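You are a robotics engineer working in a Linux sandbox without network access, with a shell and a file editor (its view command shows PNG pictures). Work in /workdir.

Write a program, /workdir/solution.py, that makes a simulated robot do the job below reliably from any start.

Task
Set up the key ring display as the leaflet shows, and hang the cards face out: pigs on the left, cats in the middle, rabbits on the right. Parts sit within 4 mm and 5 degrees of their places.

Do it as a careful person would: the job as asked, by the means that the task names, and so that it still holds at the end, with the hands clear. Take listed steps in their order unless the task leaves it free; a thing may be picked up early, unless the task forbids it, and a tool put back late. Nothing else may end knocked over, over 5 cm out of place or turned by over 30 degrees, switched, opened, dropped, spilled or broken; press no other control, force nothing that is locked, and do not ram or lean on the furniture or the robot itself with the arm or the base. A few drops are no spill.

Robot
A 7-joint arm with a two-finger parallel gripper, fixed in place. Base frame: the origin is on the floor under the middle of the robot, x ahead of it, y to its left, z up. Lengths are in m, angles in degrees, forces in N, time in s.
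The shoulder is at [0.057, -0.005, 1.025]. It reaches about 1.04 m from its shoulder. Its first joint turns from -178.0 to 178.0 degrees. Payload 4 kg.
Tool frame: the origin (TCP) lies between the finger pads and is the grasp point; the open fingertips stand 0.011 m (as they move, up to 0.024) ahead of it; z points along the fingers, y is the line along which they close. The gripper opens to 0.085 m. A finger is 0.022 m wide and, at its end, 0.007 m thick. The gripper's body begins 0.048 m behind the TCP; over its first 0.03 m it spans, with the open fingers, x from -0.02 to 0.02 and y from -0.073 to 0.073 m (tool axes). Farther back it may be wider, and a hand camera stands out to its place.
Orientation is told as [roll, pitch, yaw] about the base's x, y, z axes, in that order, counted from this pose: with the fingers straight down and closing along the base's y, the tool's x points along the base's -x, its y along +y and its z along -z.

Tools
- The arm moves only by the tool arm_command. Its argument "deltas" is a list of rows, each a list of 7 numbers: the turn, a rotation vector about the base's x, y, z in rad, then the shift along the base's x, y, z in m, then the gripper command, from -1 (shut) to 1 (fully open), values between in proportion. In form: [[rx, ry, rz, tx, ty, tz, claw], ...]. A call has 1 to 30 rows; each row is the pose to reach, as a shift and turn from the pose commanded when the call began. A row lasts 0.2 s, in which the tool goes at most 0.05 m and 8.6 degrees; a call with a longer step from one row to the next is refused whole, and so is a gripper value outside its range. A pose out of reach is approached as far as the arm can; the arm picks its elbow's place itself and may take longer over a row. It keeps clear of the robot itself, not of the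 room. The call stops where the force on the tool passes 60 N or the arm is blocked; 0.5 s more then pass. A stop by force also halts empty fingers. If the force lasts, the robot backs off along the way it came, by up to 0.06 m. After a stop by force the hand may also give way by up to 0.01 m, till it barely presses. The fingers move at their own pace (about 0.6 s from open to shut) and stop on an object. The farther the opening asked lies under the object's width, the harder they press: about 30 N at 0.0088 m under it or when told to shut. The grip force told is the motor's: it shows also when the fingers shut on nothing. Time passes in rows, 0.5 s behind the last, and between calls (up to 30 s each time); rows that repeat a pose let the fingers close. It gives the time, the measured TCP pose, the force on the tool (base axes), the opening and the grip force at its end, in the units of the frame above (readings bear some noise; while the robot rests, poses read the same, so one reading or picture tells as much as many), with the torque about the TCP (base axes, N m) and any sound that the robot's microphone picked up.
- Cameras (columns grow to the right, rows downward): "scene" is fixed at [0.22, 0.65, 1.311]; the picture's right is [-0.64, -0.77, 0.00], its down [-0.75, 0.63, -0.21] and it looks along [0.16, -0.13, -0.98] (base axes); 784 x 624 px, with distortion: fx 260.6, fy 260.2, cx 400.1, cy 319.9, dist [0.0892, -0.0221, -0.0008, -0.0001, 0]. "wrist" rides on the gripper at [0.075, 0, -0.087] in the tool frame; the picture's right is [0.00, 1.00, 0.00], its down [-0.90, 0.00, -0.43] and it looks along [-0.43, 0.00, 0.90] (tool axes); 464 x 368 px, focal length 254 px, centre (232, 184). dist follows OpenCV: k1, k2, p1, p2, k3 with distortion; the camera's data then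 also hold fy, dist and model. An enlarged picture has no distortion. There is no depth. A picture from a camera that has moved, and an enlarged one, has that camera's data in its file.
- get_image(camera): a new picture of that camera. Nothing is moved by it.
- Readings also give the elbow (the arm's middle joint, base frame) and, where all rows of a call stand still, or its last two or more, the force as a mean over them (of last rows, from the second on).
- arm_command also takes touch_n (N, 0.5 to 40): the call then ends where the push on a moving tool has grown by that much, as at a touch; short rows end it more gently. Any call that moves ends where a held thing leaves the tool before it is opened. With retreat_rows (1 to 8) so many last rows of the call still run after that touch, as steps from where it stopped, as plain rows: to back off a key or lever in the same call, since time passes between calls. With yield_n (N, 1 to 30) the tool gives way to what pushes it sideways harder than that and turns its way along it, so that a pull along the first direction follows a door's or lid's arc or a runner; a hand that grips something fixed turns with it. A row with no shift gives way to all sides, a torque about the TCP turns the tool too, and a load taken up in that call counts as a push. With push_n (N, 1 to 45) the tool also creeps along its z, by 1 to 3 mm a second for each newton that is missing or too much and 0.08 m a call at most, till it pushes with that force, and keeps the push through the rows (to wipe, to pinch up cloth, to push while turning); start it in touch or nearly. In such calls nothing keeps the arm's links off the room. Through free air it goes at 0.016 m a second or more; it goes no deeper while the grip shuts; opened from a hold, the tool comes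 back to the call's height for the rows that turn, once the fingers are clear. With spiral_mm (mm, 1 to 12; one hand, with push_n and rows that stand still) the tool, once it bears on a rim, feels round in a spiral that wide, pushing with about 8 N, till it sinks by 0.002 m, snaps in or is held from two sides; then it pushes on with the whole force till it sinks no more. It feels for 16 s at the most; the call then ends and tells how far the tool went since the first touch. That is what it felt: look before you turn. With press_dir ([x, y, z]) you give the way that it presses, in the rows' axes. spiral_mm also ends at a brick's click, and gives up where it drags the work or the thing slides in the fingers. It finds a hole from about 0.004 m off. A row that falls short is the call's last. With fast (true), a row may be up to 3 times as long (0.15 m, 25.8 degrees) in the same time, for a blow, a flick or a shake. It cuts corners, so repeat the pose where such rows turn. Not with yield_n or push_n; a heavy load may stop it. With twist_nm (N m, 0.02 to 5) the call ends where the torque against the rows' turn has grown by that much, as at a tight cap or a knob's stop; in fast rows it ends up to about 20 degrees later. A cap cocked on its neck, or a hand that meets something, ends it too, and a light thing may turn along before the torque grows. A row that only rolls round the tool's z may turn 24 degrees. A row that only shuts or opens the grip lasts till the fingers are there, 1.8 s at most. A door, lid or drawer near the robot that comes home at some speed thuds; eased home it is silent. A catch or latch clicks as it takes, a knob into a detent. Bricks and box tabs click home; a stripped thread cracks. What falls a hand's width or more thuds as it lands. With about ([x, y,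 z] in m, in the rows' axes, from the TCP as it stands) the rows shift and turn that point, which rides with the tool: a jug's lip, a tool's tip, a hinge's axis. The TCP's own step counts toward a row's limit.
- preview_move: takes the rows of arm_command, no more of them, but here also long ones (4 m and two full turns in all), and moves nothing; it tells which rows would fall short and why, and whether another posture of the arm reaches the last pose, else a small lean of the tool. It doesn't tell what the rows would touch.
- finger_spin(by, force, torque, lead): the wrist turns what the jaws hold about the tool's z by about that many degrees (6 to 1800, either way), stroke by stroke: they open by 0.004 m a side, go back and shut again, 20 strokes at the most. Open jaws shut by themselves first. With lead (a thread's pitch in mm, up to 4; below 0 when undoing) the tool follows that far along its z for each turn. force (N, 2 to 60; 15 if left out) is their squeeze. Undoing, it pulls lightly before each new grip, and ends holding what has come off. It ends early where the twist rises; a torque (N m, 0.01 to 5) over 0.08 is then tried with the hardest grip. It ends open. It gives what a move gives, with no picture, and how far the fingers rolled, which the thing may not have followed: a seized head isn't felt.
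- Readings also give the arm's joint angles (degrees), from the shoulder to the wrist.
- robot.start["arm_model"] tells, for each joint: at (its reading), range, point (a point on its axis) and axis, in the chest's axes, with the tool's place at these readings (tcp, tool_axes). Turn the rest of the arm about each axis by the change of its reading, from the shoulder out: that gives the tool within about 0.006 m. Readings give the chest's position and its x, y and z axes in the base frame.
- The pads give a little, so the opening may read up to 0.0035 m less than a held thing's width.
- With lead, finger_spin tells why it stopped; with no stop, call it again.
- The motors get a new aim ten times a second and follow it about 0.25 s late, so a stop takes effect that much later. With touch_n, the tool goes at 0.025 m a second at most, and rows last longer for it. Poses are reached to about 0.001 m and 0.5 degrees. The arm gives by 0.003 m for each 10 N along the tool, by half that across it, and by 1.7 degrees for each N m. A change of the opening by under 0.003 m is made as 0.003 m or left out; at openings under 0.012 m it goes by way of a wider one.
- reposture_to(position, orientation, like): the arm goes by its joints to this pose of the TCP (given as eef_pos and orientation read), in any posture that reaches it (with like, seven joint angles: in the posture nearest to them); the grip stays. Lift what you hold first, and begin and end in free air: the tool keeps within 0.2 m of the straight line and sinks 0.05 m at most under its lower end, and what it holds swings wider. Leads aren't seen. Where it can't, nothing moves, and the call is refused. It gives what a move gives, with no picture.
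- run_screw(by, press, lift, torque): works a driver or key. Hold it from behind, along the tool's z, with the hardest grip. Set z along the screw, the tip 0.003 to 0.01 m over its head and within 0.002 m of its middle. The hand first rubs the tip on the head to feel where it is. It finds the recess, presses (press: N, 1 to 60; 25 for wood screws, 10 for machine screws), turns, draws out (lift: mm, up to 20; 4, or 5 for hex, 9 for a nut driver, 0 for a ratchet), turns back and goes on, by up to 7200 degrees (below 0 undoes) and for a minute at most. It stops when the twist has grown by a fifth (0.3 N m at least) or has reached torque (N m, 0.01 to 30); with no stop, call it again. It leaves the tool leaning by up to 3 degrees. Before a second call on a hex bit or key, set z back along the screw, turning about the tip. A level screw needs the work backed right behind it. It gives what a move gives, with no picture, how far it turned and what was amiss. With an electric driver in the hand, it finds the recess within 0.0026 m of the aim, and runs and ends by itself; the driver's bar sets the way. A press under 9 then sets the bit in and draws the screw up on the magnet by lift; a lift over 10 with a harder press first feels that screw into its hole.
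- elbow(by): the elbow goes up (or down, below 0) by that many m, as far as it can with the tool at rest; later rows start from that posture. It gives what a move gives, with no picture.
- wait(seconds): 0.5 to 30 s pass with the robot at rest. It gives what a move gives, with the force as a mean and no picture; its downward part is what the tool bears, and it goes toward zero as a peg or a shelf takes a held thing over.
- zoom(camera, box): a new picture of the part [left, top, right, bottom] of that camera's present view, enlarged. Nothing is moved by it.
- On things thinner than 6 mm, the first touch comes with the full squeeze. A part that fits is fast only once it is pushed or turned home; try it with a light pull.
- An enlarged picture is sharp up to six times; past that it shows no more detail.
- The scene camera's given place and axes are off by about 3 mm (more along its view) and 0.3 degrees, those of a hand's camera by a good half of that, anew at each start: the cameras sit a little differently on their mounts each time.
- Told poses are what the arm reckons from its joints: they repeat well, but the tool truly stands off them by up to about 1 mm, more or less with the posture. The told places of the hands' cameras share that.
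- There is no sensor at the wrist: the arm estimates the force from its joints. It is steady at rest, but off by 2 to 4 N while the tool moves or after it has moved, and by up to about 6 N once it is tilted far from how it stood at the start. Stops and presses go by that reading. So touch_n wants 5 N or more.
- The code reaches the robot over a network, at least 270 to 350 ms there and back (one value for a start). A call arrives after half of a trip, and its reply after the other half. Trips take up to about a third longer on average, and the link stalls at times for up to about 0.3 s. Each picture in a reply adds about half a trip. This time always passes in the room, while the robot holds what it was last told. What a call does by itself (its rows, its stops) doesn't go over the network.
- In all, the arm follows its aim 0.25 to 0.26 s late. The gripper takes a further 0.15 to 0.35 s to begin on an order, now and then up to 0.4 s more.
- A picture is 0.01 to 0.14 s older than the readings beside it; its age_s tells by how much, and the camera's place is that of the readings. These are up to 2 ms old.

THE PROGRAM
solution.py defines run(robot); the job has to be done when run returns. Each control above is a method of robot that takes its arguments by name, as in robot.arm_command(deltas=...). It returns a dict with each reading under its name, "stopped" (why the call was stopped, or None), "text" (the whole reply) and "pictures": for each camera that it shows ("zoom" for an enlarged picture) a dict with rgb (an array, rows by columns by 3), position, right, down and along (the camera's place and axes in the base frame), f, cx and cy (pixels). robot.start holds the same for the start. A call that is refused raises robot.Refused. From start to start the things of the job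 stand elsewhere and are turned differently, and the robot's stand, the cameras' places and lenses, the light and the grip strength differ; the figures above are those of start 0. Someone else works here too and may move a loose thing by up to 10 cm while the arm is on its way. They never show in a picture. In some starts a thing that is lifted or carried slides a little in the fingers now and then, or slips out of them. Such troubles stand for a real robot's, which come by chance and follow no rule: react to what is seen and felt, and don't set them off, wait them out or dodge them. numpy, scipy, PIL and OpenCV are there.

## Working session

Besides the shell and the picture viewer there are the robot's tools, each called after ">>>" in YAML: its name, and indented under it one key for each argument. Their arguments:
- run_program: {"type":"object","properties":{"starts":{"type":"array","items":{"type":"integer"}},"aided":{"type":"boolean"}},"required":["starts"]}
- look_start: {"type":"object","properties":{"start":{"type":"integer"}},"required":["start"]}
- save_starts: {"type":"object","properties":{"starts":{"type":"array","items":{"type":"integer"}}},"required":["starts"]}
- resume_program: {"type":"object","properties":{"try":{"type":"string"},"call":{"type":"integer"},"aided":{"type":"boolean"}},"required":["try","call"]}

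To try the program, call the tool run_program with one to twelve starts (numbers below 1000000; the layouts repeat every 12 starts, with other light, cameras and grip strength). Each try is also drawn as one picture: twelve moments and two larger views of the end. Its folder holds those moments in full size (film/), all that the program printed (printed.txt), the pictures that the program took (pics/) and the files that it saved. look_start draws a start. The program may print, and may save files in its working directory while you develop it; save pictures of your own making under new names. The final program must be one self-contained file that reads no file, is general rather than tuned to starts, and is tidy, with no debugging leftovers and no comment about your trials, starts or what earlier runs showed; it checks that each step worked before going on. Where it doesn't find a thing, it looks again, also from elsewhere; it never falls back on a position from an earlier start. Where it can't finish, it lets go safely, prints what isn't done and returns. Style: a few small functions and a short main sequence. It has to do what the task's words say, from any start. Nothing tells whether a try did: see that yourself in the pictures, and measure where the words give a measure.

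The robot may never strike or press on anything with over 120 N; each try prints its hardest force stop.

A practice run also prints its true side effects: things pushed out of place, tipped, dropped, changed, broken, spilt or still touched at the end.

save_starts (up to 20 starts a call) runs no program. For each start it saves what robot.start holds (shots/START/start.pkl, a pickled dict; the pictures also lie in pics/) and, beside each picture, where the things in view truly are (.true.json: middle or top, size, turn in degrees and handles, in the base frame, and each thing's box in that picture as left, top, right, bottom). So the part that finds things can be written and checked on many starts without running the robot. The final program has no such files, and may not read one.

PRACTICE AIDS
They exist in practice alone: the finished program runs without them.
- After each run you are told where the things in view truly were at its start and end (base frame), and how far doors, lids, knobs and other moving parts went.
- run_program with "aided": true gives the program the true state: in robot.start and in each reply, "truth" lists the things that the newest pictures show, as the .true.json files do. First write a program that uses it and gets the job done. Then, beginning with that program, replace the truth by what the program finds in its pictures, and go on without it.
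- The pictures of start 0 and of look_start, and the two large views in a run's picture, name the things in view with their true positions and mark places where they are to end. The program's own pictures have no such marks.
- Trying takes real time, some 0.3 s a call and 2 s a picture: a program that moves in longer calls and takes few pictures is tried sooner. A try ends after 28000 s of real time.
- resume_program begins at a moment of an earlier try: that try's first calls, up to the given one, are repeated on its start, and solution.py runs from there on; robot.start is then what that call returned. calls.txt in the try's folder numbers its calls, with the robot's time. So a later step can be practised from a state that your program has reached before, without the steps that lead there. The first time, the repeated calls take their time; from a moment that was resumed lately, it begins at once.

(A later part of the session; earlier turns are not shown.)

```bash
cd /workdir && cat src/k_handle.py
```

```text
# ---------------------------------------------------------------- handling

GOOD_ENOUGH = 5.0
LIGHT_SQUEEZE = 2.2 * MM
LOOSE = 2 * MM
DROP = 3.5 * MM


class Handler:
    """Picks things up and puts them in their places."""

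    def __init__(self, eyes):
        self.eyes, self.arm, self.camera, self.bench = eyes, eyes.arm, eyes.camera, eyes.bench
        self.width, self.misses = OPEN, {}

    def plan_pick(self, things, goals):
        """The thing, grip, tool pose and posture with which one of the things gets to a goal best, and whether it
        gets there in one go; or None."""
        best = (np.inf, None)
        for with_rests in (False, True):
            for thing in things:
                ways = options(self.bench, self.camera, thing, place_of(self.bench, thing), GRIPS[thing.kind], False)
                if ways.costs.min() < best[0]:
                    between = rests(self.bench, thing) if with_rests else []
                    _, onward, postures, direct = stages(self.bench, self.camera, thing, goals, between)
                    costs, tools, joints = ways.best(postures, with_rests)
                    k = (costs + onward).argmin()
                    plan = thing, GRIPS[thing.kind][k], tools[k], joints[k], direct[k]
                    best = min(best, (costs[k] + onward[k], plan), key=itemgetter(0))
            if best[0] < GOOD_ENOUGH:
                break
        return best[1]

    def plan_put(self, goals, rests_only):
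        """The best place to go on to with the held thing as it sits in the fingers, and the tool pose there."""
        thing, grip = self.arm.held, Grip(inv(self.arm.hold), self.width, 0)
        for with_rests in (False, True):
            between = rests(self.bench, thing) if with_rests else []
            ways = [options(self.bench, self.camera, thing, replace(place, drop=DROP), [grip], True) for place in goals + between]
            costs, tools, _ = zip(*[way.best(self.arm.joints, with_rests) for way in ways])
            costs = np.ravel(costs) + np.minimum(stages(self.bench, self.camera, thing, goals, between)[0], 50)
            costs[:len(goals)] += np.inf if rests_only else 0
            if costs.min() < GOOD_ENOUGH:
                break
        if np.isinf(costs.min()):
            raise Trouble(f"there is no place for the {thing.kind.shape.name} as it is held")
        return (goals + between)[costs.argmin()], tools[costs.argmin()][0]

    def pick(self, thing, grip, tool, posture):
        """Take a thing and lift it out. Nothing is taken where a close look shows that the grip won't do."""
        arm, bench = self.arm, self.bench
        (back,), (lifted,) = hand_way(place_of(bench, thing), tool[None])
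        arm.fingers(grip.width + PLAY)
        arm.travel(back[-1], bench.obstacles(), [tool, lifted[-1]], posture)
        relative, views = inv(thing.pose) @ tool, []
        for mm in (0.7, 0.5) if self.eyes.check_store(thing) else (3, 1):
            moved = self.eyes.sight(thing, views, mm)
            place, planned, tool = place_of(bench, thing), tool, thing.pose @ relative
            if moved > 8 * MM or np.isinf(hand_costs(bench, thing, place, tool[None], [grip.width], False)[0]):
                bench.failures.append(planned)
                return
            tool = shift(-Z * min(self.misses.get(thing, 0), 3) * 0.6 * MM) @ tool
            arm.go(tool @ at(z=-28))
        if grip.width + PLAY > OPEN:
            tool = self.scoop(thing.pose, grip.width, tool)
        if not (arm.feel(tool, tool[:3, 2], 4 * MM) or apart(arm.tool, tool)[0] < 3 * MM) or not self.grasp(thing, grip):
            self.misses[thing] = self.misses.get(thing, 0) + 1
            self.withdraw(thing.kind)
            raise Trouble(f"the {thing.kind.shape.name} could not be taken")
        if arm.line(shift(place.out * (place.depth + HANDLING[thing.kind].lift * MM)) @ arm.tool, 8 * MM):
            raise Trouble(f"the {thing.kind.shape.name} did not come out")
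        self.eyes.check_hold()

    def scoop(self, T, width, tool):
        """Get the fingers round a board at T that is nearly as wide as they open: lean the hand so that one finger
        goes down first, push the board flush with it, and let the other down. Gives the tool pose for the grip then."""
        inward, up = T[:3, 2] * np.copysign(1, T[2, 2]), T[:3, 1] * -np.sign(T[:3, 1] @ tool[:3, 2])
        edge = facing(up, np.cross(inward, up), origin(T) - inward * width / 2)
        poses = [edge @ at(y=over, z=height) @ turn(X, lean) @ inv(edge) @ tool
                 for over, height, lean in ((-3, 20, 7), (-3, 7, 7), (2.5, 7, 7), (4, 7, 0), (4.3, 0, 0))]
        self.arm.go(poses[0])
        self.arm.follow(np.concatenate([straight(A, B, 2 * MM, 1) for A, B in zip(poses, poses[1:])]), touch_n=10)
        return poses[-1]

    def grasp(self, thing, grip):
        """Close the fingers on a thing. Gives whether they hold it."""
        self.width = grip.width
        self.arm.fingers(grip.width - HANDLING[thing.kind].squeeze * MM)
        if -4 * MM < self.arm.width - grip.width < 2.5 * MM and self.arm.reply["gripper_force"] > 2:
            seen = inv(self.arm.tool) @ Place(thing.kind, thing.pose).turned_like(self.arm.tool @ inv(grip.pose))
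            thing.pose = self.arm.tool @ nudged(inv(grip.pose), step_between(inv(grip.pose), seen) * [0, 1, 0, 1, 0, 1])
            self.arm.gripped = self.arm.width
            self.arm.take(thing)
        return self.arm.held is thing

    def withdraw(self, kind, *first):
        """Go on through any poses given, let go, and draw the hand back, all without a pause."""
        arm, last = self.arm, first[-1] if first else self.arm.tool
        poses = np.array([*first, last, last, last, *straight(last, last @ at(z=-HANDLING[kind].back), 8 * MM)])
        arm.held = None
        arm.rows(step_between(arm.tool, poses), np.where(np.arange(len(poses)) > len(first), self.width + PLAY, arm.asked))

    def tool_at(self, place, gap):
        """The tool pose with which the held thing is out of the mouth of a place by gap."""
        return shift((place.depth + gap) * place.out) @ place.turned_like(self.arm.tool @ self.arm.hold) @ inv(self.arm.hold)

    def short_of(self, place):
        """How far the held thing still has to go into a place."""
        return (origin(self.arm.tool @ self.arm.hold) - origin(place.pose)) @ place.out

    def lower(self, place, aside):
        """Bring the held thing into a place, feeling its way. Gives whether it got there, or so deep into a socket that
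        it will sink there by itself."""
        legs = [(-5 * MM, MM)] * (place.depth > 0.012) + [(4 * MM - place.depth, 4 * MM)] * (not 0 < place.depth <= 0.012)
        legs += [(-place.depth - HANDLING[place.kind].press * MM, MM)]
        all(self.arm.feel(shift(aside) @ self.tool_at(place, gap), -place.out, 1.2 * pace) for gap, pace in legs)
        deep = place.depth - 0.011 if place.out[2] > 0.9 else 0
        return self.short_of(place) < (max(min(0.45 * place.depth, 5 * MM), deep) if place.mouths else 0.01)

    def slide(self, place, aside):
        """Let the held panel down its grooves, with a light grip that keeps it from jamming. Gives whether it got so
        near its seat that it will sink there by itself."""
        entered = self.arm.feel(shift(aside) @ self.tool_at(place, -14 * MM), -place.out, 1.8 * MM)
        if self.eyes.check_hold() < 3 * MM and entered:
            self.arm.fingers(self.width - 3 * MM)
            self.arm.feel(shift(aside) @ self.tool_at(place, -place.depth - 3 * MM), -place.out, 3 * MM, 9)
        return self.short_of(place) < 0.02

    def leant_on(self, place, stood):
        """How far the display has been pushed back from where a place stood. It gives way before the arm feels it."""
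        self.eyes.follow_place(place)
        FITLOG(None, 'push left %.1f yield %.1f' % (self.short_of(place) / MM, (stood - origin(place.pose)) @ place.out / MM), *[0] * 5)
        return (stood - origin(place.pose)) @ place.out

    def on_rim(self, place, stood):
        """Whether the held peg has stayed out of its hole."""
        return self.leant_on(place, stood) > 1.1 * MM or self.short_of(place) > 9.2 * MM

    def thread(self, place, aside):
        """Start the held card on its peg, and bring it on if neither gives way. Gives whether it got there."""
        followed = replace(place)
        self.eyes.follow_place(followed)
        self.arm.line(shift(aside) @ self.tool_at(place, -5 * MM), 1.5 * MM, touch_n=12)
        return (self.leant_on(followed, origin(followed.pose)) < 2 * MM and self.eyes.check_hold() < 3 * MM
                and self.lower(place, aside))

    def wiggle(self, place):
        """Circle with the held peg against the rim of its hole, widest the way that the camera judges worst."""
        closing, share = self.arm.tool[:3, 1], np.linspace([0], [1], 17)[1:]
        circles = 2.4 * np.sin(4 * np.pi * share) * unit(np.cross(closing, place.out)) + np.cos(4 * np.pi * share) * closing
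        self.arm.follow(shift(np.sin(np.pi * share) ** 0.5 * circles * MM) @ self.arm.tool)

    def push(self, place, aside):
        """Start the held peg in its hole, with a light grip that lets it turn into line. Gives whether it has gone in."""
        started = shift(aside) @ self.tool_at(place, -4 * MM)
        self.arm.fingers(self.width - LIGHT_SQUEEZE)
        self.eyes.follow_place(place)
        stood = origin(place.pose)
        self.arm.line(started, 2 * MM, touch_n=12)
        if self.on_rim(place, stood):
            self.wiggle(place)
            return not self.on_rim(place, stood)
        return True

    def way_home(self, place, tool, left):
        """Tool poses that push a peg on by what is left of its way, and a little more."""
        return straight(tool, shift(-(left + MM) * place.out) @ tool, 2.5 * MM)

    def reseat(self, step):
        """Take a peg that has worked loose by its tip, raise that into line with the hole, and push it home again."""
        arm, peg, place = self.arm, self.bench.placed[step], located(self.bench, step)
        costs, tools, _ = options(self.bench, self.camera, peg, place, GRIPS[PEG], True).best()
        if np.isinf(costs.min()):
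            raise Trouble("a loose peg can't be reached")
        self.width, relative = GRIPS[PEG][costs.argmin()].width, inv(place.pose) @ tools[costs.argmin()]
        arm.fingers(self.width + PLAY)
        arm.travel(place.pose @ relative @ at(z=-40), self.eyes.obstacles(), [place.pose @ relative])
        self.eyes.follow_place(place)
        if (out := self.eyes.gauge(peg, place)) is None:
            return
        arm.go(shift(origin(peg.pose @ at(z=25)) - origin(place.pose @ at(z=25))) @ place.pose @ relative, 8 * MM)
        arm.fingers(self.width - LIGHT_SQUEEZE)
        in_line = place.pose @ at(y=-1, z=out / MM) @ relative
        self.withdraw(PEG, *straight(arm.tool, in_line, 2.5 * MM), *self.way_home(place, in_line, out))
        peg.pose = place.rest

    def firm_pegs(self):
        """Push home the pegs that two looks show to be well out, the worst first: one that has just been seen so,
        and those under cards, which creep out while the display is leant on. Gives whether there were any."""
        placed = self.bench.placed
        suspects = [step for step in placed if step.kind is PEG and apart(placed[step].pose, located(self.bench, step).rest)[0] > LOOSE]
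        first = self.eyes.looseness(suspects + [step.mouths[0][0] for step in placed if step.kind in CARDS])
        second = self.eyes.looseness([step for step in first if first[step] > LOOSE])
        loose = [step for step in second if first[step] + second[step] > 2 * LOOSE]
        for step in sorted(loose, key=lambda step: -first[step] - second[step]):
            self.reseat(step)
        return bool(loose)

    def insert(self, place, miss):
        """Try to bring the held thing into a place and let it go there, aiming so far to the side that the camera
        judges worst. Gives whether it went in."""
        aside = miss * unit(np.cross(self.arm.tool[:3, 1], place.out) + 0.25 * rng.normal(size=3))
        aside -= (aside @ place.out) * place.out
        if place.mouths:
            self.arm.go(shift(aside) @ self.tool_at(place, 9 * MM))
            self.eyes.check_hold()
            self.arm.go(shift(aside) @ self.tool_at(place, 4 * MM))
        firm, pushed = self.arm.asked, place.kind is PEG and place.drawn in STEPS
        enter = {PEG: self.push, PANEL: self.slide, **dict.fromkeys(CARDS, self.thread)} if place.drawn in STEPS else {}
        if enter.get(place.kind, self.lower)(place, aside):
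            self.withdraw(place.kind, *self.way_home(place, self.arm.tool, self.short_of(place)) if pushed else [])
        elif self.arm.asked != firm:
            self.arm.fingers(firm)
        return not self.arm.held

    def put(self, place, tool):
        """Set the held thing into a place. It stays in the hand where it has slid so that the way has to be planned anew."""
        arm, thing = self.arm, self.arm.held
        (back,), (lifted,) = hand_way(place, tool[None])
        arm.travel(lifted[-1], self.eyes.obstacles(), [tool, back[-1]])
        if self.eyes.check_hold() > 4 * MM:
            return
        for miss in np.array([0, 1.3, -1.3, 0.3, 2.6, -2.6] if place.mouths else [0]) * MM:
            self.eyes.check_mouths(place)
            if self.insert(place, miss):
                break
            arm.line(self.tool_at(place, HANDLING[thing.kind].lift * MM), 5 * MM)
        else:
            raise Trouble(f"the {thing.kind.shape.name} did not go in")
        self.eyes.check_seat(thing, place)

    @contextmanager
    def trying(self, tool):
        """Note the tool pose of a step that fails, so that another one is preferred from then on."""
        try:
            yield
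        except Trouble as trouble:
            self.bench.failures += [tool] * (not isinstance(trouble, Slipped))
            raise

    def bring(self, things, goals, to_last_rest=False):
        """Take one of the things to one of the goals, by way of rests if need be, or only to where it can go on from
        in one go. A doubtful thing does not go into the display. Gives the thing, or None if none can be gripped."""
        arm = self.arm
        for turn_number in range(14):
            if arm.held:
                things = [arm.held]
                place, tool = self.plan_put(goals, to_last_rest or arm.held.doubtful and goals[0].drawn in STEPS)
                with self.trying(tool):
                    self.put(place, tool)
                if place in goals and not arm.held:
                    return things[0]
                continue
            for thing in things:
                if thing.doubtful:
                    self.eyes.read(thing)
            plan = self.plan_pick(things, goals)
            if not plan:
                return None
            thing, grip, tool, posture, direct = plan
            if direct and to_last_rest:
                return thing
            with self.trying(tool):
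                self.pick(thing, grip, tool, posture)
            self.bench.failures += [tool] * (turn_number > 4)
        raise Trouble(f"the {things[0].kind.shape.name} does not get to its place")

    def park(self, thing, shunned=NO_BOXES):
        """Put a thing out of the way. Gives whether that could be done."""
        places = rests(self.bench, thing, shunned)
        return bool(places and self.bring([thing], places))

    def set_down(self, thing):
        """Lower the held thing onto the freest spot of the board, however it sits in the fingers, and let go."""
        arm, bench = self.arm, self.bench
        tools = products(bench.frame @ SPOTS[::2], SPINS[::3], facing(-Z, X))
        tools = shift(Z * (bench.frame[2, 3] - apply(tools[0] @ arm.boxes(), CORNERS)[..., 2].min())) @ tools
        worth = clearance(tools[:, None] @ arm.boxes(), bench.boxes(thing), 0.06) - 0.02 * efforts(tools[:, None])[1].min(1)
        worth -= 0.1 * norm(origin(tools) - origin(bench.frame), axis=1)
        for tool in tools[np.argsort(-worth)[:8]]:
            if arm.reach(shift(0.05 * Z) @ tool, self.eyes.obstacles(), [tool]):
                arm.feel(shift(-0.03 * Z) @ tool, -Z, 3 * MM)
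                self.withdraw(thing.kind)
                bench.things.remove(thing)
                return

    def shove(self, thing, count=1500):
        """Draw a thing into the open with the shut fingertips pressed on it. Gives whether there is a way."""
        arm, bench = self.arm, self.bench
        points, areas = surface_of(thing, 999)
        points = points[unit(areas)[:, 2] > 0.6]
        if place_of(bench, thing).mouths or not len(points):
            return False
        tools = facing(rng.normal(size=(count, 3)) * 0.35 - Z, rng.normal(size=(count, 3)), rng.choice(points, count))
        moves = shift(rng.normal(size=(count, 1, 3)) * [0.05, 0.05, 0] * np.linspace([0], [1], 7))
        tools = tools @ shift(-Z * fingertip(0))
        ways = np.concatenate([(tools @ at(z=-50))[:, None], moves @ tools[:, None]], 1)
        room = clearance((moves[:, :, None] @ thing.boxes).reshape(count * 7, -1, 4, 4), bench.boxes(thing), 0.05).reshape(count, -1)
        ends = origin(moves[:, -1] @ thing.pose)
        worth = room[:, -1] - 0.2 * norm(ends - origin(plinth_goal(bench) @ at(y=-100)), axis=1) - 0.3 * norm(origin(tools) - origin(thing.pose), axis=1)
        worth[(room.min(1) < min(room[0, 0], 0.01) - 2 * MM) | ~within(bench.frame @ box(1000, (-150, 300), 2000), ends)] = -np.inf
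        hands = (ways[:, :, None] @ hand_boxes(0)).reshape(count, -1, 4, 4)
        display = all_boxes([part for part in bench.placed.values() if part.kind is not PLINTH])
        worth[(clearance(hands, bench.boxes(thing)) < 2 * MM) | (clearance(hands, display) < 0.012)] = -np.inf
        worth -= 0.01 * efforts(ways[:, [0, 1, -1]], bench.obstacles(thing))[1].min(1)
        if np.isinf(worth.max()):
            return False
        above, first, *_, last = ways[worth.argmax()]
        arm.fingers(0)
        arm.travel(above, bench.obstacles(), [first, last])
        arm.feel(shift(-5 * MM * Z) @ first, unit(origin(first) - origin(above)), 3 * MM, 5)
        arm.line(shift(origin(last) - origin(first)) @ arm.tool, 5 * MM, push_n=5, press_dir=[0, 0, -1])
        arm.line(arm.tool @ at(z=-50), 10 * MM)
        thing.pose = shift((origin(last) - origin(first)) / 2) @ thing.pose
        if not self.eyes.examine(thing):
            raise Trouble(f"the {thing.kind.shape.name} has gone astray")
        return True

    def free(self, things, goal):
        """Move away a loose neighbour that keeps the hand from these things or from their goal, or else shove one of them."""
        bench, bodies = self.bench, np.concatenate([all_boxes(things), goal.pose @ goal.kind.shape.boxes])
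        zones = shift(np.array([origin(thing.pose) for thing in (*things, goal)])) @ box(160, 160, 400)
        others = [other for other in bench.loose(GRIPS) if other not in things and clearance(other.boxes[None], zones)[0] < 0]
        others.sort(key=lambda other: clearance(other.boxes[None], bodies, 0.1)[0])
        everything, bench.things = bench.things, [thing for thing in bench.things if thing not in others]
        culprits = others if others and self.plan_pick(things, [goal]) else []
        bench.things = everything
        nearest = sorted(things, key=lambda thing: apart(thing.pose, goal.pose)[0])
        if not (any(self.park(other, zones) for other in culprits) or any(map(self.shove, culprits + nearest))):
            raise Trouble(f"the {things[0].kind.shape.name} can't be reached")

    def fetch(self, things, step, to_last_rest=False):
        """Bring one of the things to a step's place, and clear the way if need be. Gives that thing."""
        for _ in range(6):
            things, goal = [thing for thing in things if thing in self.bench.things], located(self.bench, step)
            if not things:
                raise Trouble(f"a {step.kind.shape.name} is not to be seen")
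            if brought := self.bring(things, [goal], to_last_rest):
                return brought
            self.free(things, goal)
        raise Trouble(f"the {step.kind.shape.name} can't be reached")

    def lay_out_cards(self):
        """Turn the stray cards so that each can be hung in one go: once cards hang, work on the bench loosens their pegs."""
        for step in FIRST_CARDS:
            for card in self.bench.loose([step.kind]):
                if not place_of(self.bench, card).mouths:
                    self.fetch([card], step, to_last_rest=True)

    def carry_out(self, step):
        """Do one step of the leaflet."""
        if step is FIRST_CARDS[0]:
            self.lay_out_cards()
        self.bench.placed[step] = self.fetch(self.bench.loose([step.kind]), step)
```

```bash
cd /workdir && cat src/j_look.py
```

```text
# ---------------------------------------------------------------- looking

UNKNOWN = np.array([box(1000, 500, (0, 110)), box(1300, (200, 450), (0, 280))])
DISPLAY_FRONT = products(at(x=np.arange(-120, 121, 60)), at(z=np.arange(0, 241, 60)), at(y=-50))
PEG_TIP = np.array([((2.4, y, 25), Z) for y in (-1.5, -0.5, 0.5, 1.5)]
                   + [((0, 3.94 * s, z), s * Y) for s in (-1, 1) for z in (13, 17, 21)])


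def surface_of(thing, most=60):
    """Some points on a thing, and the normals times areas that go with them."""
    spots = thing.kind.shape.spots
    spots = spots[rng.permutation(len(spots))[:most]]
    return apply(thing.pose, spots[:, 0]), spots[:, 1] @ thing.pose[:3, :3].T


def lettering(header, view):
    """How much the view looks like the text "little charms", upright on the front of a header at this pose."""
    x, z = np.meshgrid(np.arange(-80, 80.1, 1), np.arange(-20, 20.1, 1))
    points = np.stack([x, np.full(x.shape, -7.5), z], -1).reshape(-1, 3) * MM
    seen = view.sees(HEADER.shape, header, points).reshape(x.shape)
    letters, ascenders, gap = np.abs(z) < 6, np.abs(z - 10.5) < 2, (np.abs(z) < 6) & (np.abs(x + 16) < 4)
    if seen[letters].mean() < 0.4 or unit(origin(header) - view.eye) @ header[:3, 1] < 0.25:
        return 0
    light = view.features[2].take(view.project(header[None], points)[1][0]).reshape(x.shape)
    ink = seen & (light > np.percentile(light[seen], 35) + 0.25)

    def inked(zone):
        return ink[zone].sum() / max(seen[zone].sum(), 1)

    upright = 2 * (inked(ascenders) - inked(ascenders[::-1, ::-1])) - inked(gap) + inked(gap[::-1, ::-1])
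    return inked(letters) + upright - 3 * max(inked(z > 15), inked(z < -15)) - 0.05


def legibility(kind, T, view):
    """How clearly the view shows the marks of a part at this pose: 0 where they would be out of sight."""
    if kind is HEADER:
        return lettering(T, view)
    *_, share, strength, length = edge_misses(MARKS[kind][1], T, view, 0.6 * MM)
    return length @ (strength * np.exp(-share ** 2) - 0.3) / (length.sum() + 30)


class Lookout:
    """Keeps what is known of the bench up to date, with the hand's camera."""

    def __init__(self, arm):
        self.arm, self.camera, self.bench, self.surveys = arm, HandCamera(arm), Bench(AHEAD), 0

    def obstacles(self):
        return self.bench.obstacles(self.arm.held)

    def close_up(self, thing, points=None):
        return self.camera.close_up(thing.corners if points is None else points, self.bench.boxes(thing, part="screens"))

    def best_views(self, tools, points, areas, least_room):
        """Those of these tool poses from which a surface shows, the best first."""
        arm, screens = self.arm, self.bench.boxes(self.arm.held, part="screens")
        worth = -0.1 * efforts(tools[:, None], self.obstacles())[1].min(1) - np.array([0.3, 0.001]) @ apart(tools, arm.tool)
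        room = clearance(tools[:, None] @ arm.boxes(), np.concatenate([self.obstacles(), STAND]))
        possible = np.isfinite(worth) & (room >= least_room)
        sight = np.array([self.camera.sight(tool, points, areas, np.concatenate([screens, tool @ arm.screens()]))
                          for tool in tools[possible]])
        order = np.argsort(-worth[possible] - sight / sight.max(initial=0.01))
        return tools[possible][order[sight[order] > 0.03]]

    def visit(self, points, areas, unlike=(), count=400):
        """Go to where a surface shows well, from another side than in any views given. Gives whether there is such a place."""
        ways = unit(unit(rng.normal(size=(count, 3)) * [1, 1, 0]) - Z * np.tan(rng.uniform(0.5, 1.5, (count, 1))))
        distances = np.maximum(1.3 * np.ptp(points, axis=0).max(), 0.17) + rng.uniform(0, 0.12, (count, 1))
        tools = self.camera.aimed(points.mean(0), ways, distances, rng.normal(size=(count, 3)))
        for view in unlike:
            tools = tools[unit(origin(tools @ self.camera.lens) - points.mean(0)) @ unit(view.eye - points.mean(0)) < 0.85]
        return any(self.arm.reach(tool, self.obstacles()) for tool in self.best_views(tools, points, areas, 0.03)[:5])

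    def examine(self, thing):
        """Look for a thing anew in close views from two sides, however it may lie. Where it isn't there after all,
        it is struck off. Gives whether it is kept."""
        bench, kind, views = self.bench, thing.kind, []
        for _ in range(2):
            if self.visit(*surface_of(thing), views):
                views.append(self.close_up(thing, np.concatenate(thing.corners + CORNERS[:, None] * 0.015)))
        if not views:
            return True
        bench.things.remove(thing)
        for other in bench.things:
            account_for(other, views)
        found = [Thing(kind, T) for tilt in tilts(kind) if (T := bench.search(kind, views, tilt, thing.pose[None])) is not None]
        credits = [bench.credit(other, views) for other in found]
        if max(credits, default=0) > 0:
            thing.pose, thing.doubtful = found[np.argmax(credits)].pose, kind in MARKS
            bench.things.append(thing)
        return thing in bench.things

    def gather(self, views):
        """Add the missing things that the views show and a close look bears out."""
        for _ in range(3):
            if all([self.examine(thing) for thing in self.bench.seek(views) if thing.kind in GRIPS]):
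                break

    def sight(self, thing, views, mm):
        """Add a close view of a thing from here to the views, and set its pose by them. Gives how far it has moved,
        or inf where it had to be looked for anew."""
        views.append(self.close_up(thing))
        with suppress(Trouble):
            moved = refit(thing, views, mm)
            if agreement(thing.kind, thing.pose, views[-1:])[0] > 0.45 and self.bench.bears(thing):
                return moved
        views.clear()
        if not self.examine(thing):
            raise Trouble(f"the {thing.kind.shape.name} has been moved")
        return np.inf

    def inspect(self, thing, mm):
        """Look closely at a thing from where it shows well."""
        self.visit(*surface_of(thing))
        self.sight(thing, [], mm)

    def read(self, thing):
        """Look at the two sides of a part that may bear its marks till they show, to tell which way round it is."""
        kind, views, (points, areas) = thing.kind, [], surface_of(thing, 999)
        normal = thing.pose[:3, :3] @ MARKS[kind][0]
        for side in sorted((normal, -normal), key=lambda side: side @ (origin(thing.pose) - SHOULDER)):
            on_side = unit(areas) @ side > 0.9
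            if thing.doubtful and self.visit(points[on_side], areas[on_side]) and self.sight(thing, views, 3) < np.inf:
                scores = np.array([[legibility(kind, T, view) for view in views] for T in thing.pose @ kind.alike])
                best = scores.sum(1).argmax()
                thing.pose, thing.doubtful = thing.pose @ kind.alike[best], scores[best, -1] < 0.3

    def check_store(self, thing):
        """Take a round thing that stands in its holder to be where the holder is seen to have it: being large, the
        holder shows better how far off it is. Gives whether the thing is such a one."""
        place = place_of(self.bench, thing)
        if place.base is not PEG_BLOCK:
            return False
        refit(self.bench.one(PEG_BLOCK), [self.close_up(self.bench.one(PEG_BLOCK))], 3)
        thing.pose = located(self.bench, place.drawn).turned_like(thing.pose)
        return True

    def check_hold(self):
        """See how the held thing sits in the fingers. Gives how far that has changed."""
        arm, thing = self.arm, self.arm.held
        close = HANDLING[thing.kind].doubt * np.repeat([np.radians(1), MM], 3)
        spreads = [close, np.append(close[:3] * [1, 5, 1], [4 * MM, close[4], 4 * MM]),
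                   np.append(np.minimum(30 * close[:3], [0.05, 0.17, 0.05]), [0.01, MM, 0.01])]
        sight = origin(thing.pose) - origin(arm.tool @ self.camera.lens)
        axes = facing(sight, np.cross(arm.tool[:3, 1], sight))[:3, :3]
        moved = track(thing, thing.kind, [self.close_up(thing)], spreads, axes, HANDLING[thing.kind].share)
        arm.take(thing)
        return moved

    def peek(self, holder, point, out, count=200):
        """Shift the hand till it has a good view of a mouth from another side, and take that view."""
        across = facing(out, X + 0.3 * Y + 0.1 * Z, origin(holder.pose @ shift(point)))
        ring = origin(across @ SPINS[::2] @ at(x=13, z=1))
        steps = np.clip(rng.normal(size=(count, 6)), -1.3, 1.3) * rng.uniform(0.3, 1, (count, 1)) * np.repeat([0.22, 0.05], 3)
        ways = nudged(self.arm.tool, steps[:, None] * np.linspace([0], [1], 11))
        room = clearance((ways[:, 1:, None] @ self.arm.boxes()).reshape(count, -1, 4, 4), self.obstacles(), 9 * MM)
        rays = unit(origin(ways[:, [0, -1]] @ self.camera.lens) - origin(across))
        parallax = norm(rays[:, 0] - rays[:, 1], axis=1) * (room > 8 * MM)
        tools = ways[parallax > min(0.2, 0.4 * parallax.max()), -1]
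        for tool in self.best_views(tools, ring, np.tile(out, (len(ring), 1)), 8 * MM) if len(tools) else []:
            if np.abs(reaching(tool, self.arm.joints) - self.arm.joints).max() < 25:
                self.arm.line(tool)
                break
        return self.close_up(holder, apply(across, CORNERS * [0.04, 0.04, 0]))

    def follow(self, point, mm=2.5):
        """See from here where the display stands. Where it tips, it is taken to have shifted as it has at the point."""
        parts, whole = self.bench.display()
        local = inv(whole.pose) @ shift(point)
        views = [self.camera.close_up(whole.corners, self.bench.boxes(*parts, part="screens"))]
        with suppress(Hidden):
            track(whole, in_sight(whole, views), views, [slack(whole.kind, mm) * k for k in (1, 2, 4)], enough=0.6)
            self.bench.stand(shift(origin(whole.pose @ local) - origin(level(whole.pose) @ local)) @ level(whole.pose))

    def follow_place(self, place):
        """Move a place in the display along with the display."""
        if place.drawn in STEPS:
            self.follow(origin(place.pose))
            place.pose = located(self.bench, place.drawn).pose

    def check_mouths(self, place):
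        """Look at the mouths of a place from two sides, and move the place to where they are."""
        start = self.arm.tool
        self.follow_place(place)
        for holder, point in place.mouths:
            views = [self.close_up(holder), self.peek(holder, point, place.out)]
            self.arm.go(start)
            with suppress(Trouble if holder.kind is POST else Hidden):
                refit(holder, views, 1.3)
            place.pose = located(self.bench, place.drawn).pose

    def gauge(self, peg, place):
        """Find a peg in the display by its dark tip. Gives how far it is out of its hole, or None if the tip is hidden."""
        peg.pose = place.rest
        view = self.close_up(peg)
        tip, outward = np.swapaxes(PEG_TIP @ facing(Z, -origin(inv(peg.pose) @ view.camera))[:3, :3].T, 0, 1)
        if not view.project(place.pose @ sagging(np.array([0, 3.0])), (tip + 1.5 * outward) * MM)[2].all():
            return None
        out, aside = np.reshape(np.meshgrid(np.arange(-0.6, 5.7, 0.1), np.arange(-6, 6.1, 0.5)), (2, -1))
        poses = place.pose @ sagging(out, aside)
        scores = darkness(view, poses, tip, outward)
        FITLOG(PEG, peg.pose, poses[scores.argmax()], [view], np.array([scores.max(), out[scores.argmax()]]), True, peg.pose[:3, :3])
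        if scores.max() < 0.15:
            raise Trouble("a peg is not in its hole")
        peg.pose = poses[scores.argmax()]
        return out[scores.argmax()] * MM

    def looseness(self, steps):
        """How far the pegs of these steps are out of their holes, as far as three places show them."""
        outs = dict.fromkeys(steps)
        for _ in range(3):
            unseen = [step for step in steps if outs[step] is None]
            if unseen:
                tips = np.array([located(self.bench, step).rest @ at(z=25) for step in unseen])
                self.visit(origin(tips), unit(tips[:, :3, 1] + tips[:, :3, 2]))
                self.follow(origin(tips).mean(0))
                outs.update({step: self.gauge(self.bench.placed[step], located(self.bench, step)) for step in unseen})
        return {step: out or 0 for step, out in outs.items()}

    def check_seat(self, thing, place):
        """See that a thing which has been let go at a place has stayed there."""
        thing.pose = landing(thing.kind, place.pose)
        if not place.mouths:
            self.inspect(thing, 6)
            return
        self.follow_place(place)
        thing.pose = place.rest
        if thing.kind is PEG and place.drawn in STEPS:
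            self.gauge(thing, place)
            return
        refit(thing, [self.close_up(thing)], 2)
        if not place.has(thing):
            raise Trouble(f"the {thing.kind.shape.name} does not sit right")

    def overlook(self, middle):
        """Go to where the bench shows round so many mm right of its middle, each time a little differently.
        Gives whether there is a way."""
        spread = np.linspace(0.5 * min(self.surveys, 1), 1.5, 40)
        a, b, up, yaw, tilt = rng.normal(size=(5, 40)) * np.array([[40], [50], [15], [25], [8]]) * spread
        eyes = self.bench.frame @ at(middle + a, b - 110, 480 + up) @ turn(Z, 90 + yaw) @ turn(Y, tilt - 30) @ turn(X, 180)
        tools, obstacles = eyes @ shift(-origin(self.camera.lens)), np.concatenate([self.obstacles(), self.bench.frame @ UNKNOWN])
        return any(self.arm.reach(tool, obstacles) for tool in tools[efforts(tools[:, None])[1].min(1) < 2][:8])

    def find_board(self):
        """Find the kit's board with the scene camera, or else with the hand's."""
        frame = board_frame(self.arm.robot.get_image(camera="scene")["pictures"]["scene"])
        for middle in (0, 150, -150):
            if frame is None and self.overlook(middle):
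                frame = board_frame(self.camera.wide_picture())
        if frame is None:
            raise Trouble("the kit is not to be seen")
        self.bench.frame = level(frame)

    def survey(self):
        """Take pictures of the whole bench, and of the display from its front."""
        arm, bench = self.arm, self.bench
        if not arm.held:
            arm.fingers(OPEN)
        pictures = [self.camera.wide_picture() for middle in (380, 80, -250) if self.overlook(middle)]
        if not pictures:
            raise Trouble("the arm found no way to look at the bench")
        if self.camera.white is None:
            self.camera.calibrate(white_of([picture["rgb"] for picture in pictures]))
        if len(bench.placed) > 3:
            front = bench.placed[STEPS[0]].pose @ DISPLAY_FRONT
            if self.visit(origin(front), -front[:, :3, 1]):
                pictures.append(self.camera.wide_picture())
        self.surveys += 1
        return [self.camera.view(picture, arm.screens()) for picture in pictures]

    def confirm(self, thing, views):
        """Whether a known thing is still where it was, as far as the views can tell."""
        for view in views:
            view.screen(self.bench.boxes(thing, self.arm.held, part="screens"))
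        trial = replace(thing)
        try:
            return (agreement(thing.kind, thing.pose, views)[2] < 0.02
                    or refit(trial, views, 2) < 5 * MM and slid(thing.kind, trial.pose, views) is trial.pose)
        except Trouble as trouble:
            return isinstance(trouble, Hidden)

    def still_there(self, step):
        """Whether a close look shows the part of a step in the display."""
        part = self.bench.placed[step]
        for _ in range(2):
            try:
                self.visit(*surface_of(part))
                self.check_seat(part, located(self.bench, step))
                return True
            except Trouble:
                part.pose = located(self.bench, step).rest
        return False

    def check_display(self, views):
        """Find the display again, and strike off the parts that have left it: any that holds no later one, and
        that the views don't bear out."""
        bench, (parts, whole) = self.bench, self.bench.display()
        for view in views:
            view.screen(bench.boxes(*parts, self.arm.held, part="screens"))
        starts = [whole.pose] * 2
        if agreement(whole.kind, whole.pose, views)[0] < 0.5:
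            starts += [T for T in [bench.search(PLINTH, views) for _ in range(3)] if T is not None]
        found = fit(whole.kind, starts, views, slack(whole.kind, 4))
        bench.stand(level(whole.pose if found is None else found))
        for step in reversed(STEPS[1:]):
            if step in bench.placed and not any(earlier is step for later in bench.placed for earlier, _ in later.mouths):
                part = bench.placed[step]
                for view in views:
                    view.screen(bench.boxes(part, self.arm.held, part="screens"))
                edges, colour, share = agreement(part.kind, part.pose, views)
                if not (min(edges, colour) > 0.6 and share > 0.05 or self.still_there(step)):
                    bench.things.remove(bench.placed.pop(step))

    def verify(self, things):
        """Strike off those of these things that a close look does not bear out."""
        for thing in things:
            with suppress(Trouble):
                self.inspect(thing, 3)

    def recall(self, views):
        """Go through the known things that the views don't bear out, or that were left in the display unchecked. A
        part gets a close look; what parts may cover stays where it was, unless it shows clearly elsewhere."""
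        bench = self.bench
        for thing in bench.loose(KINDS):
            if thing is self.arm.held or place_of(bench, thing).drawn not in STEPS and self.confirm(thing, views):
                continue
            if thing.kind in GRIPS:
                self.verify([thing])
            elif (found := bench.search(thing.kind, views, FLUSH, thing.pose[None])) is not None:
                if agreement(thing.kind, found, views)[0] > agreement(thing.kind, thing.pose, views)[0] + 0.15:
                    thing.pose = found

    def take_stock(self, views):
        """Keep the things that are still there, and find the others: first where they belong, then anywhere."""
        bench = self.bench
        self.recall(views)
        known, bench.things = bench.things, []
        for view in views:
            view.screen(NO_BOXES)
        for thing in known:
            bench.add(thing, views * (thing is not self.arm.held))
        for spread, kind in itertools.product((leeway(0.1, 1, 4, 2), leeway(0.1, 3, 10, 6)), PACKING):
            bench.find(kind, bench.homes(kind), views, spread)
        bench.seek(views, PACKING)
        bench.reframe()
        self.arm.brink = bench.frame @ at(y=-110)
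        for kind in (HEADER, PANEL, POST, PEG, *CARDS, FINIAL):
            bench.find(kind, bench.homes(kind), views, leeway(2 if kind in CARDS else 1, 1, 2, 1))
        for kind in bench.missing():
            if bench.placed and kind in GRIPS:
                bench.find(kind, np.array([place.rest for place in places_for(bench, kind, STEPS)]), views, slack(kind, 3))
        self.verify([thing for thing in bench.loose(GRIPS) if known and thing not in known])
        self.gather(views)

    def rummage(self, views):
        """Look for what is missing in the patches of the bench that the views show worst, the largest first."""
        bench, points = self.bench, self.bench.floor_points()
        unseen = 1 / (1 + sum(view.project(EYE[None], points)[2][0] for view in views)) ** 3
        near = norm(points[:, None] - points, axis=2) < 0.12
        for _ in range(4):
            patch = near[(near @ unseen).argmax()]
            if bench.missing() and self.visit(points[patch], unseen[patch, None] * Z):
                view = self.camera.view(self.camera.wide_picture(), self.arm.screens())
                for thing in bench.things:
                    account_for(thing, [view])
                self.gather([view])
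            unseen[patch] *= 0.01

    def look_over(self):
        """Find all things on the bench, from more places if need be, and see which steps are done."""
        bench = self.bench
        if not bench.things:
            self.find_board()
        views = self.survey()
        if len(bench.placed) == 1:
            bench.placed.clear()
        if bench.placed:
            self.check_display(views)
        self.take_stock(views)
        bench.placed[STEPS[0]] = bench.one(PLINTH)
        if bench.missing() and bench.one(LEAFLET):
            self.rummage(views)
        for step in STEPS[1:]:
            for thing in bench.all(step.kind):
                if thing not in (self.arm.held, *bench.placed.values()) and located(bench, step).has(thing):
                    bench.placed.setdefault(step, thing)
        bench.stand(level(bench.one(PLINTH).pose))
```

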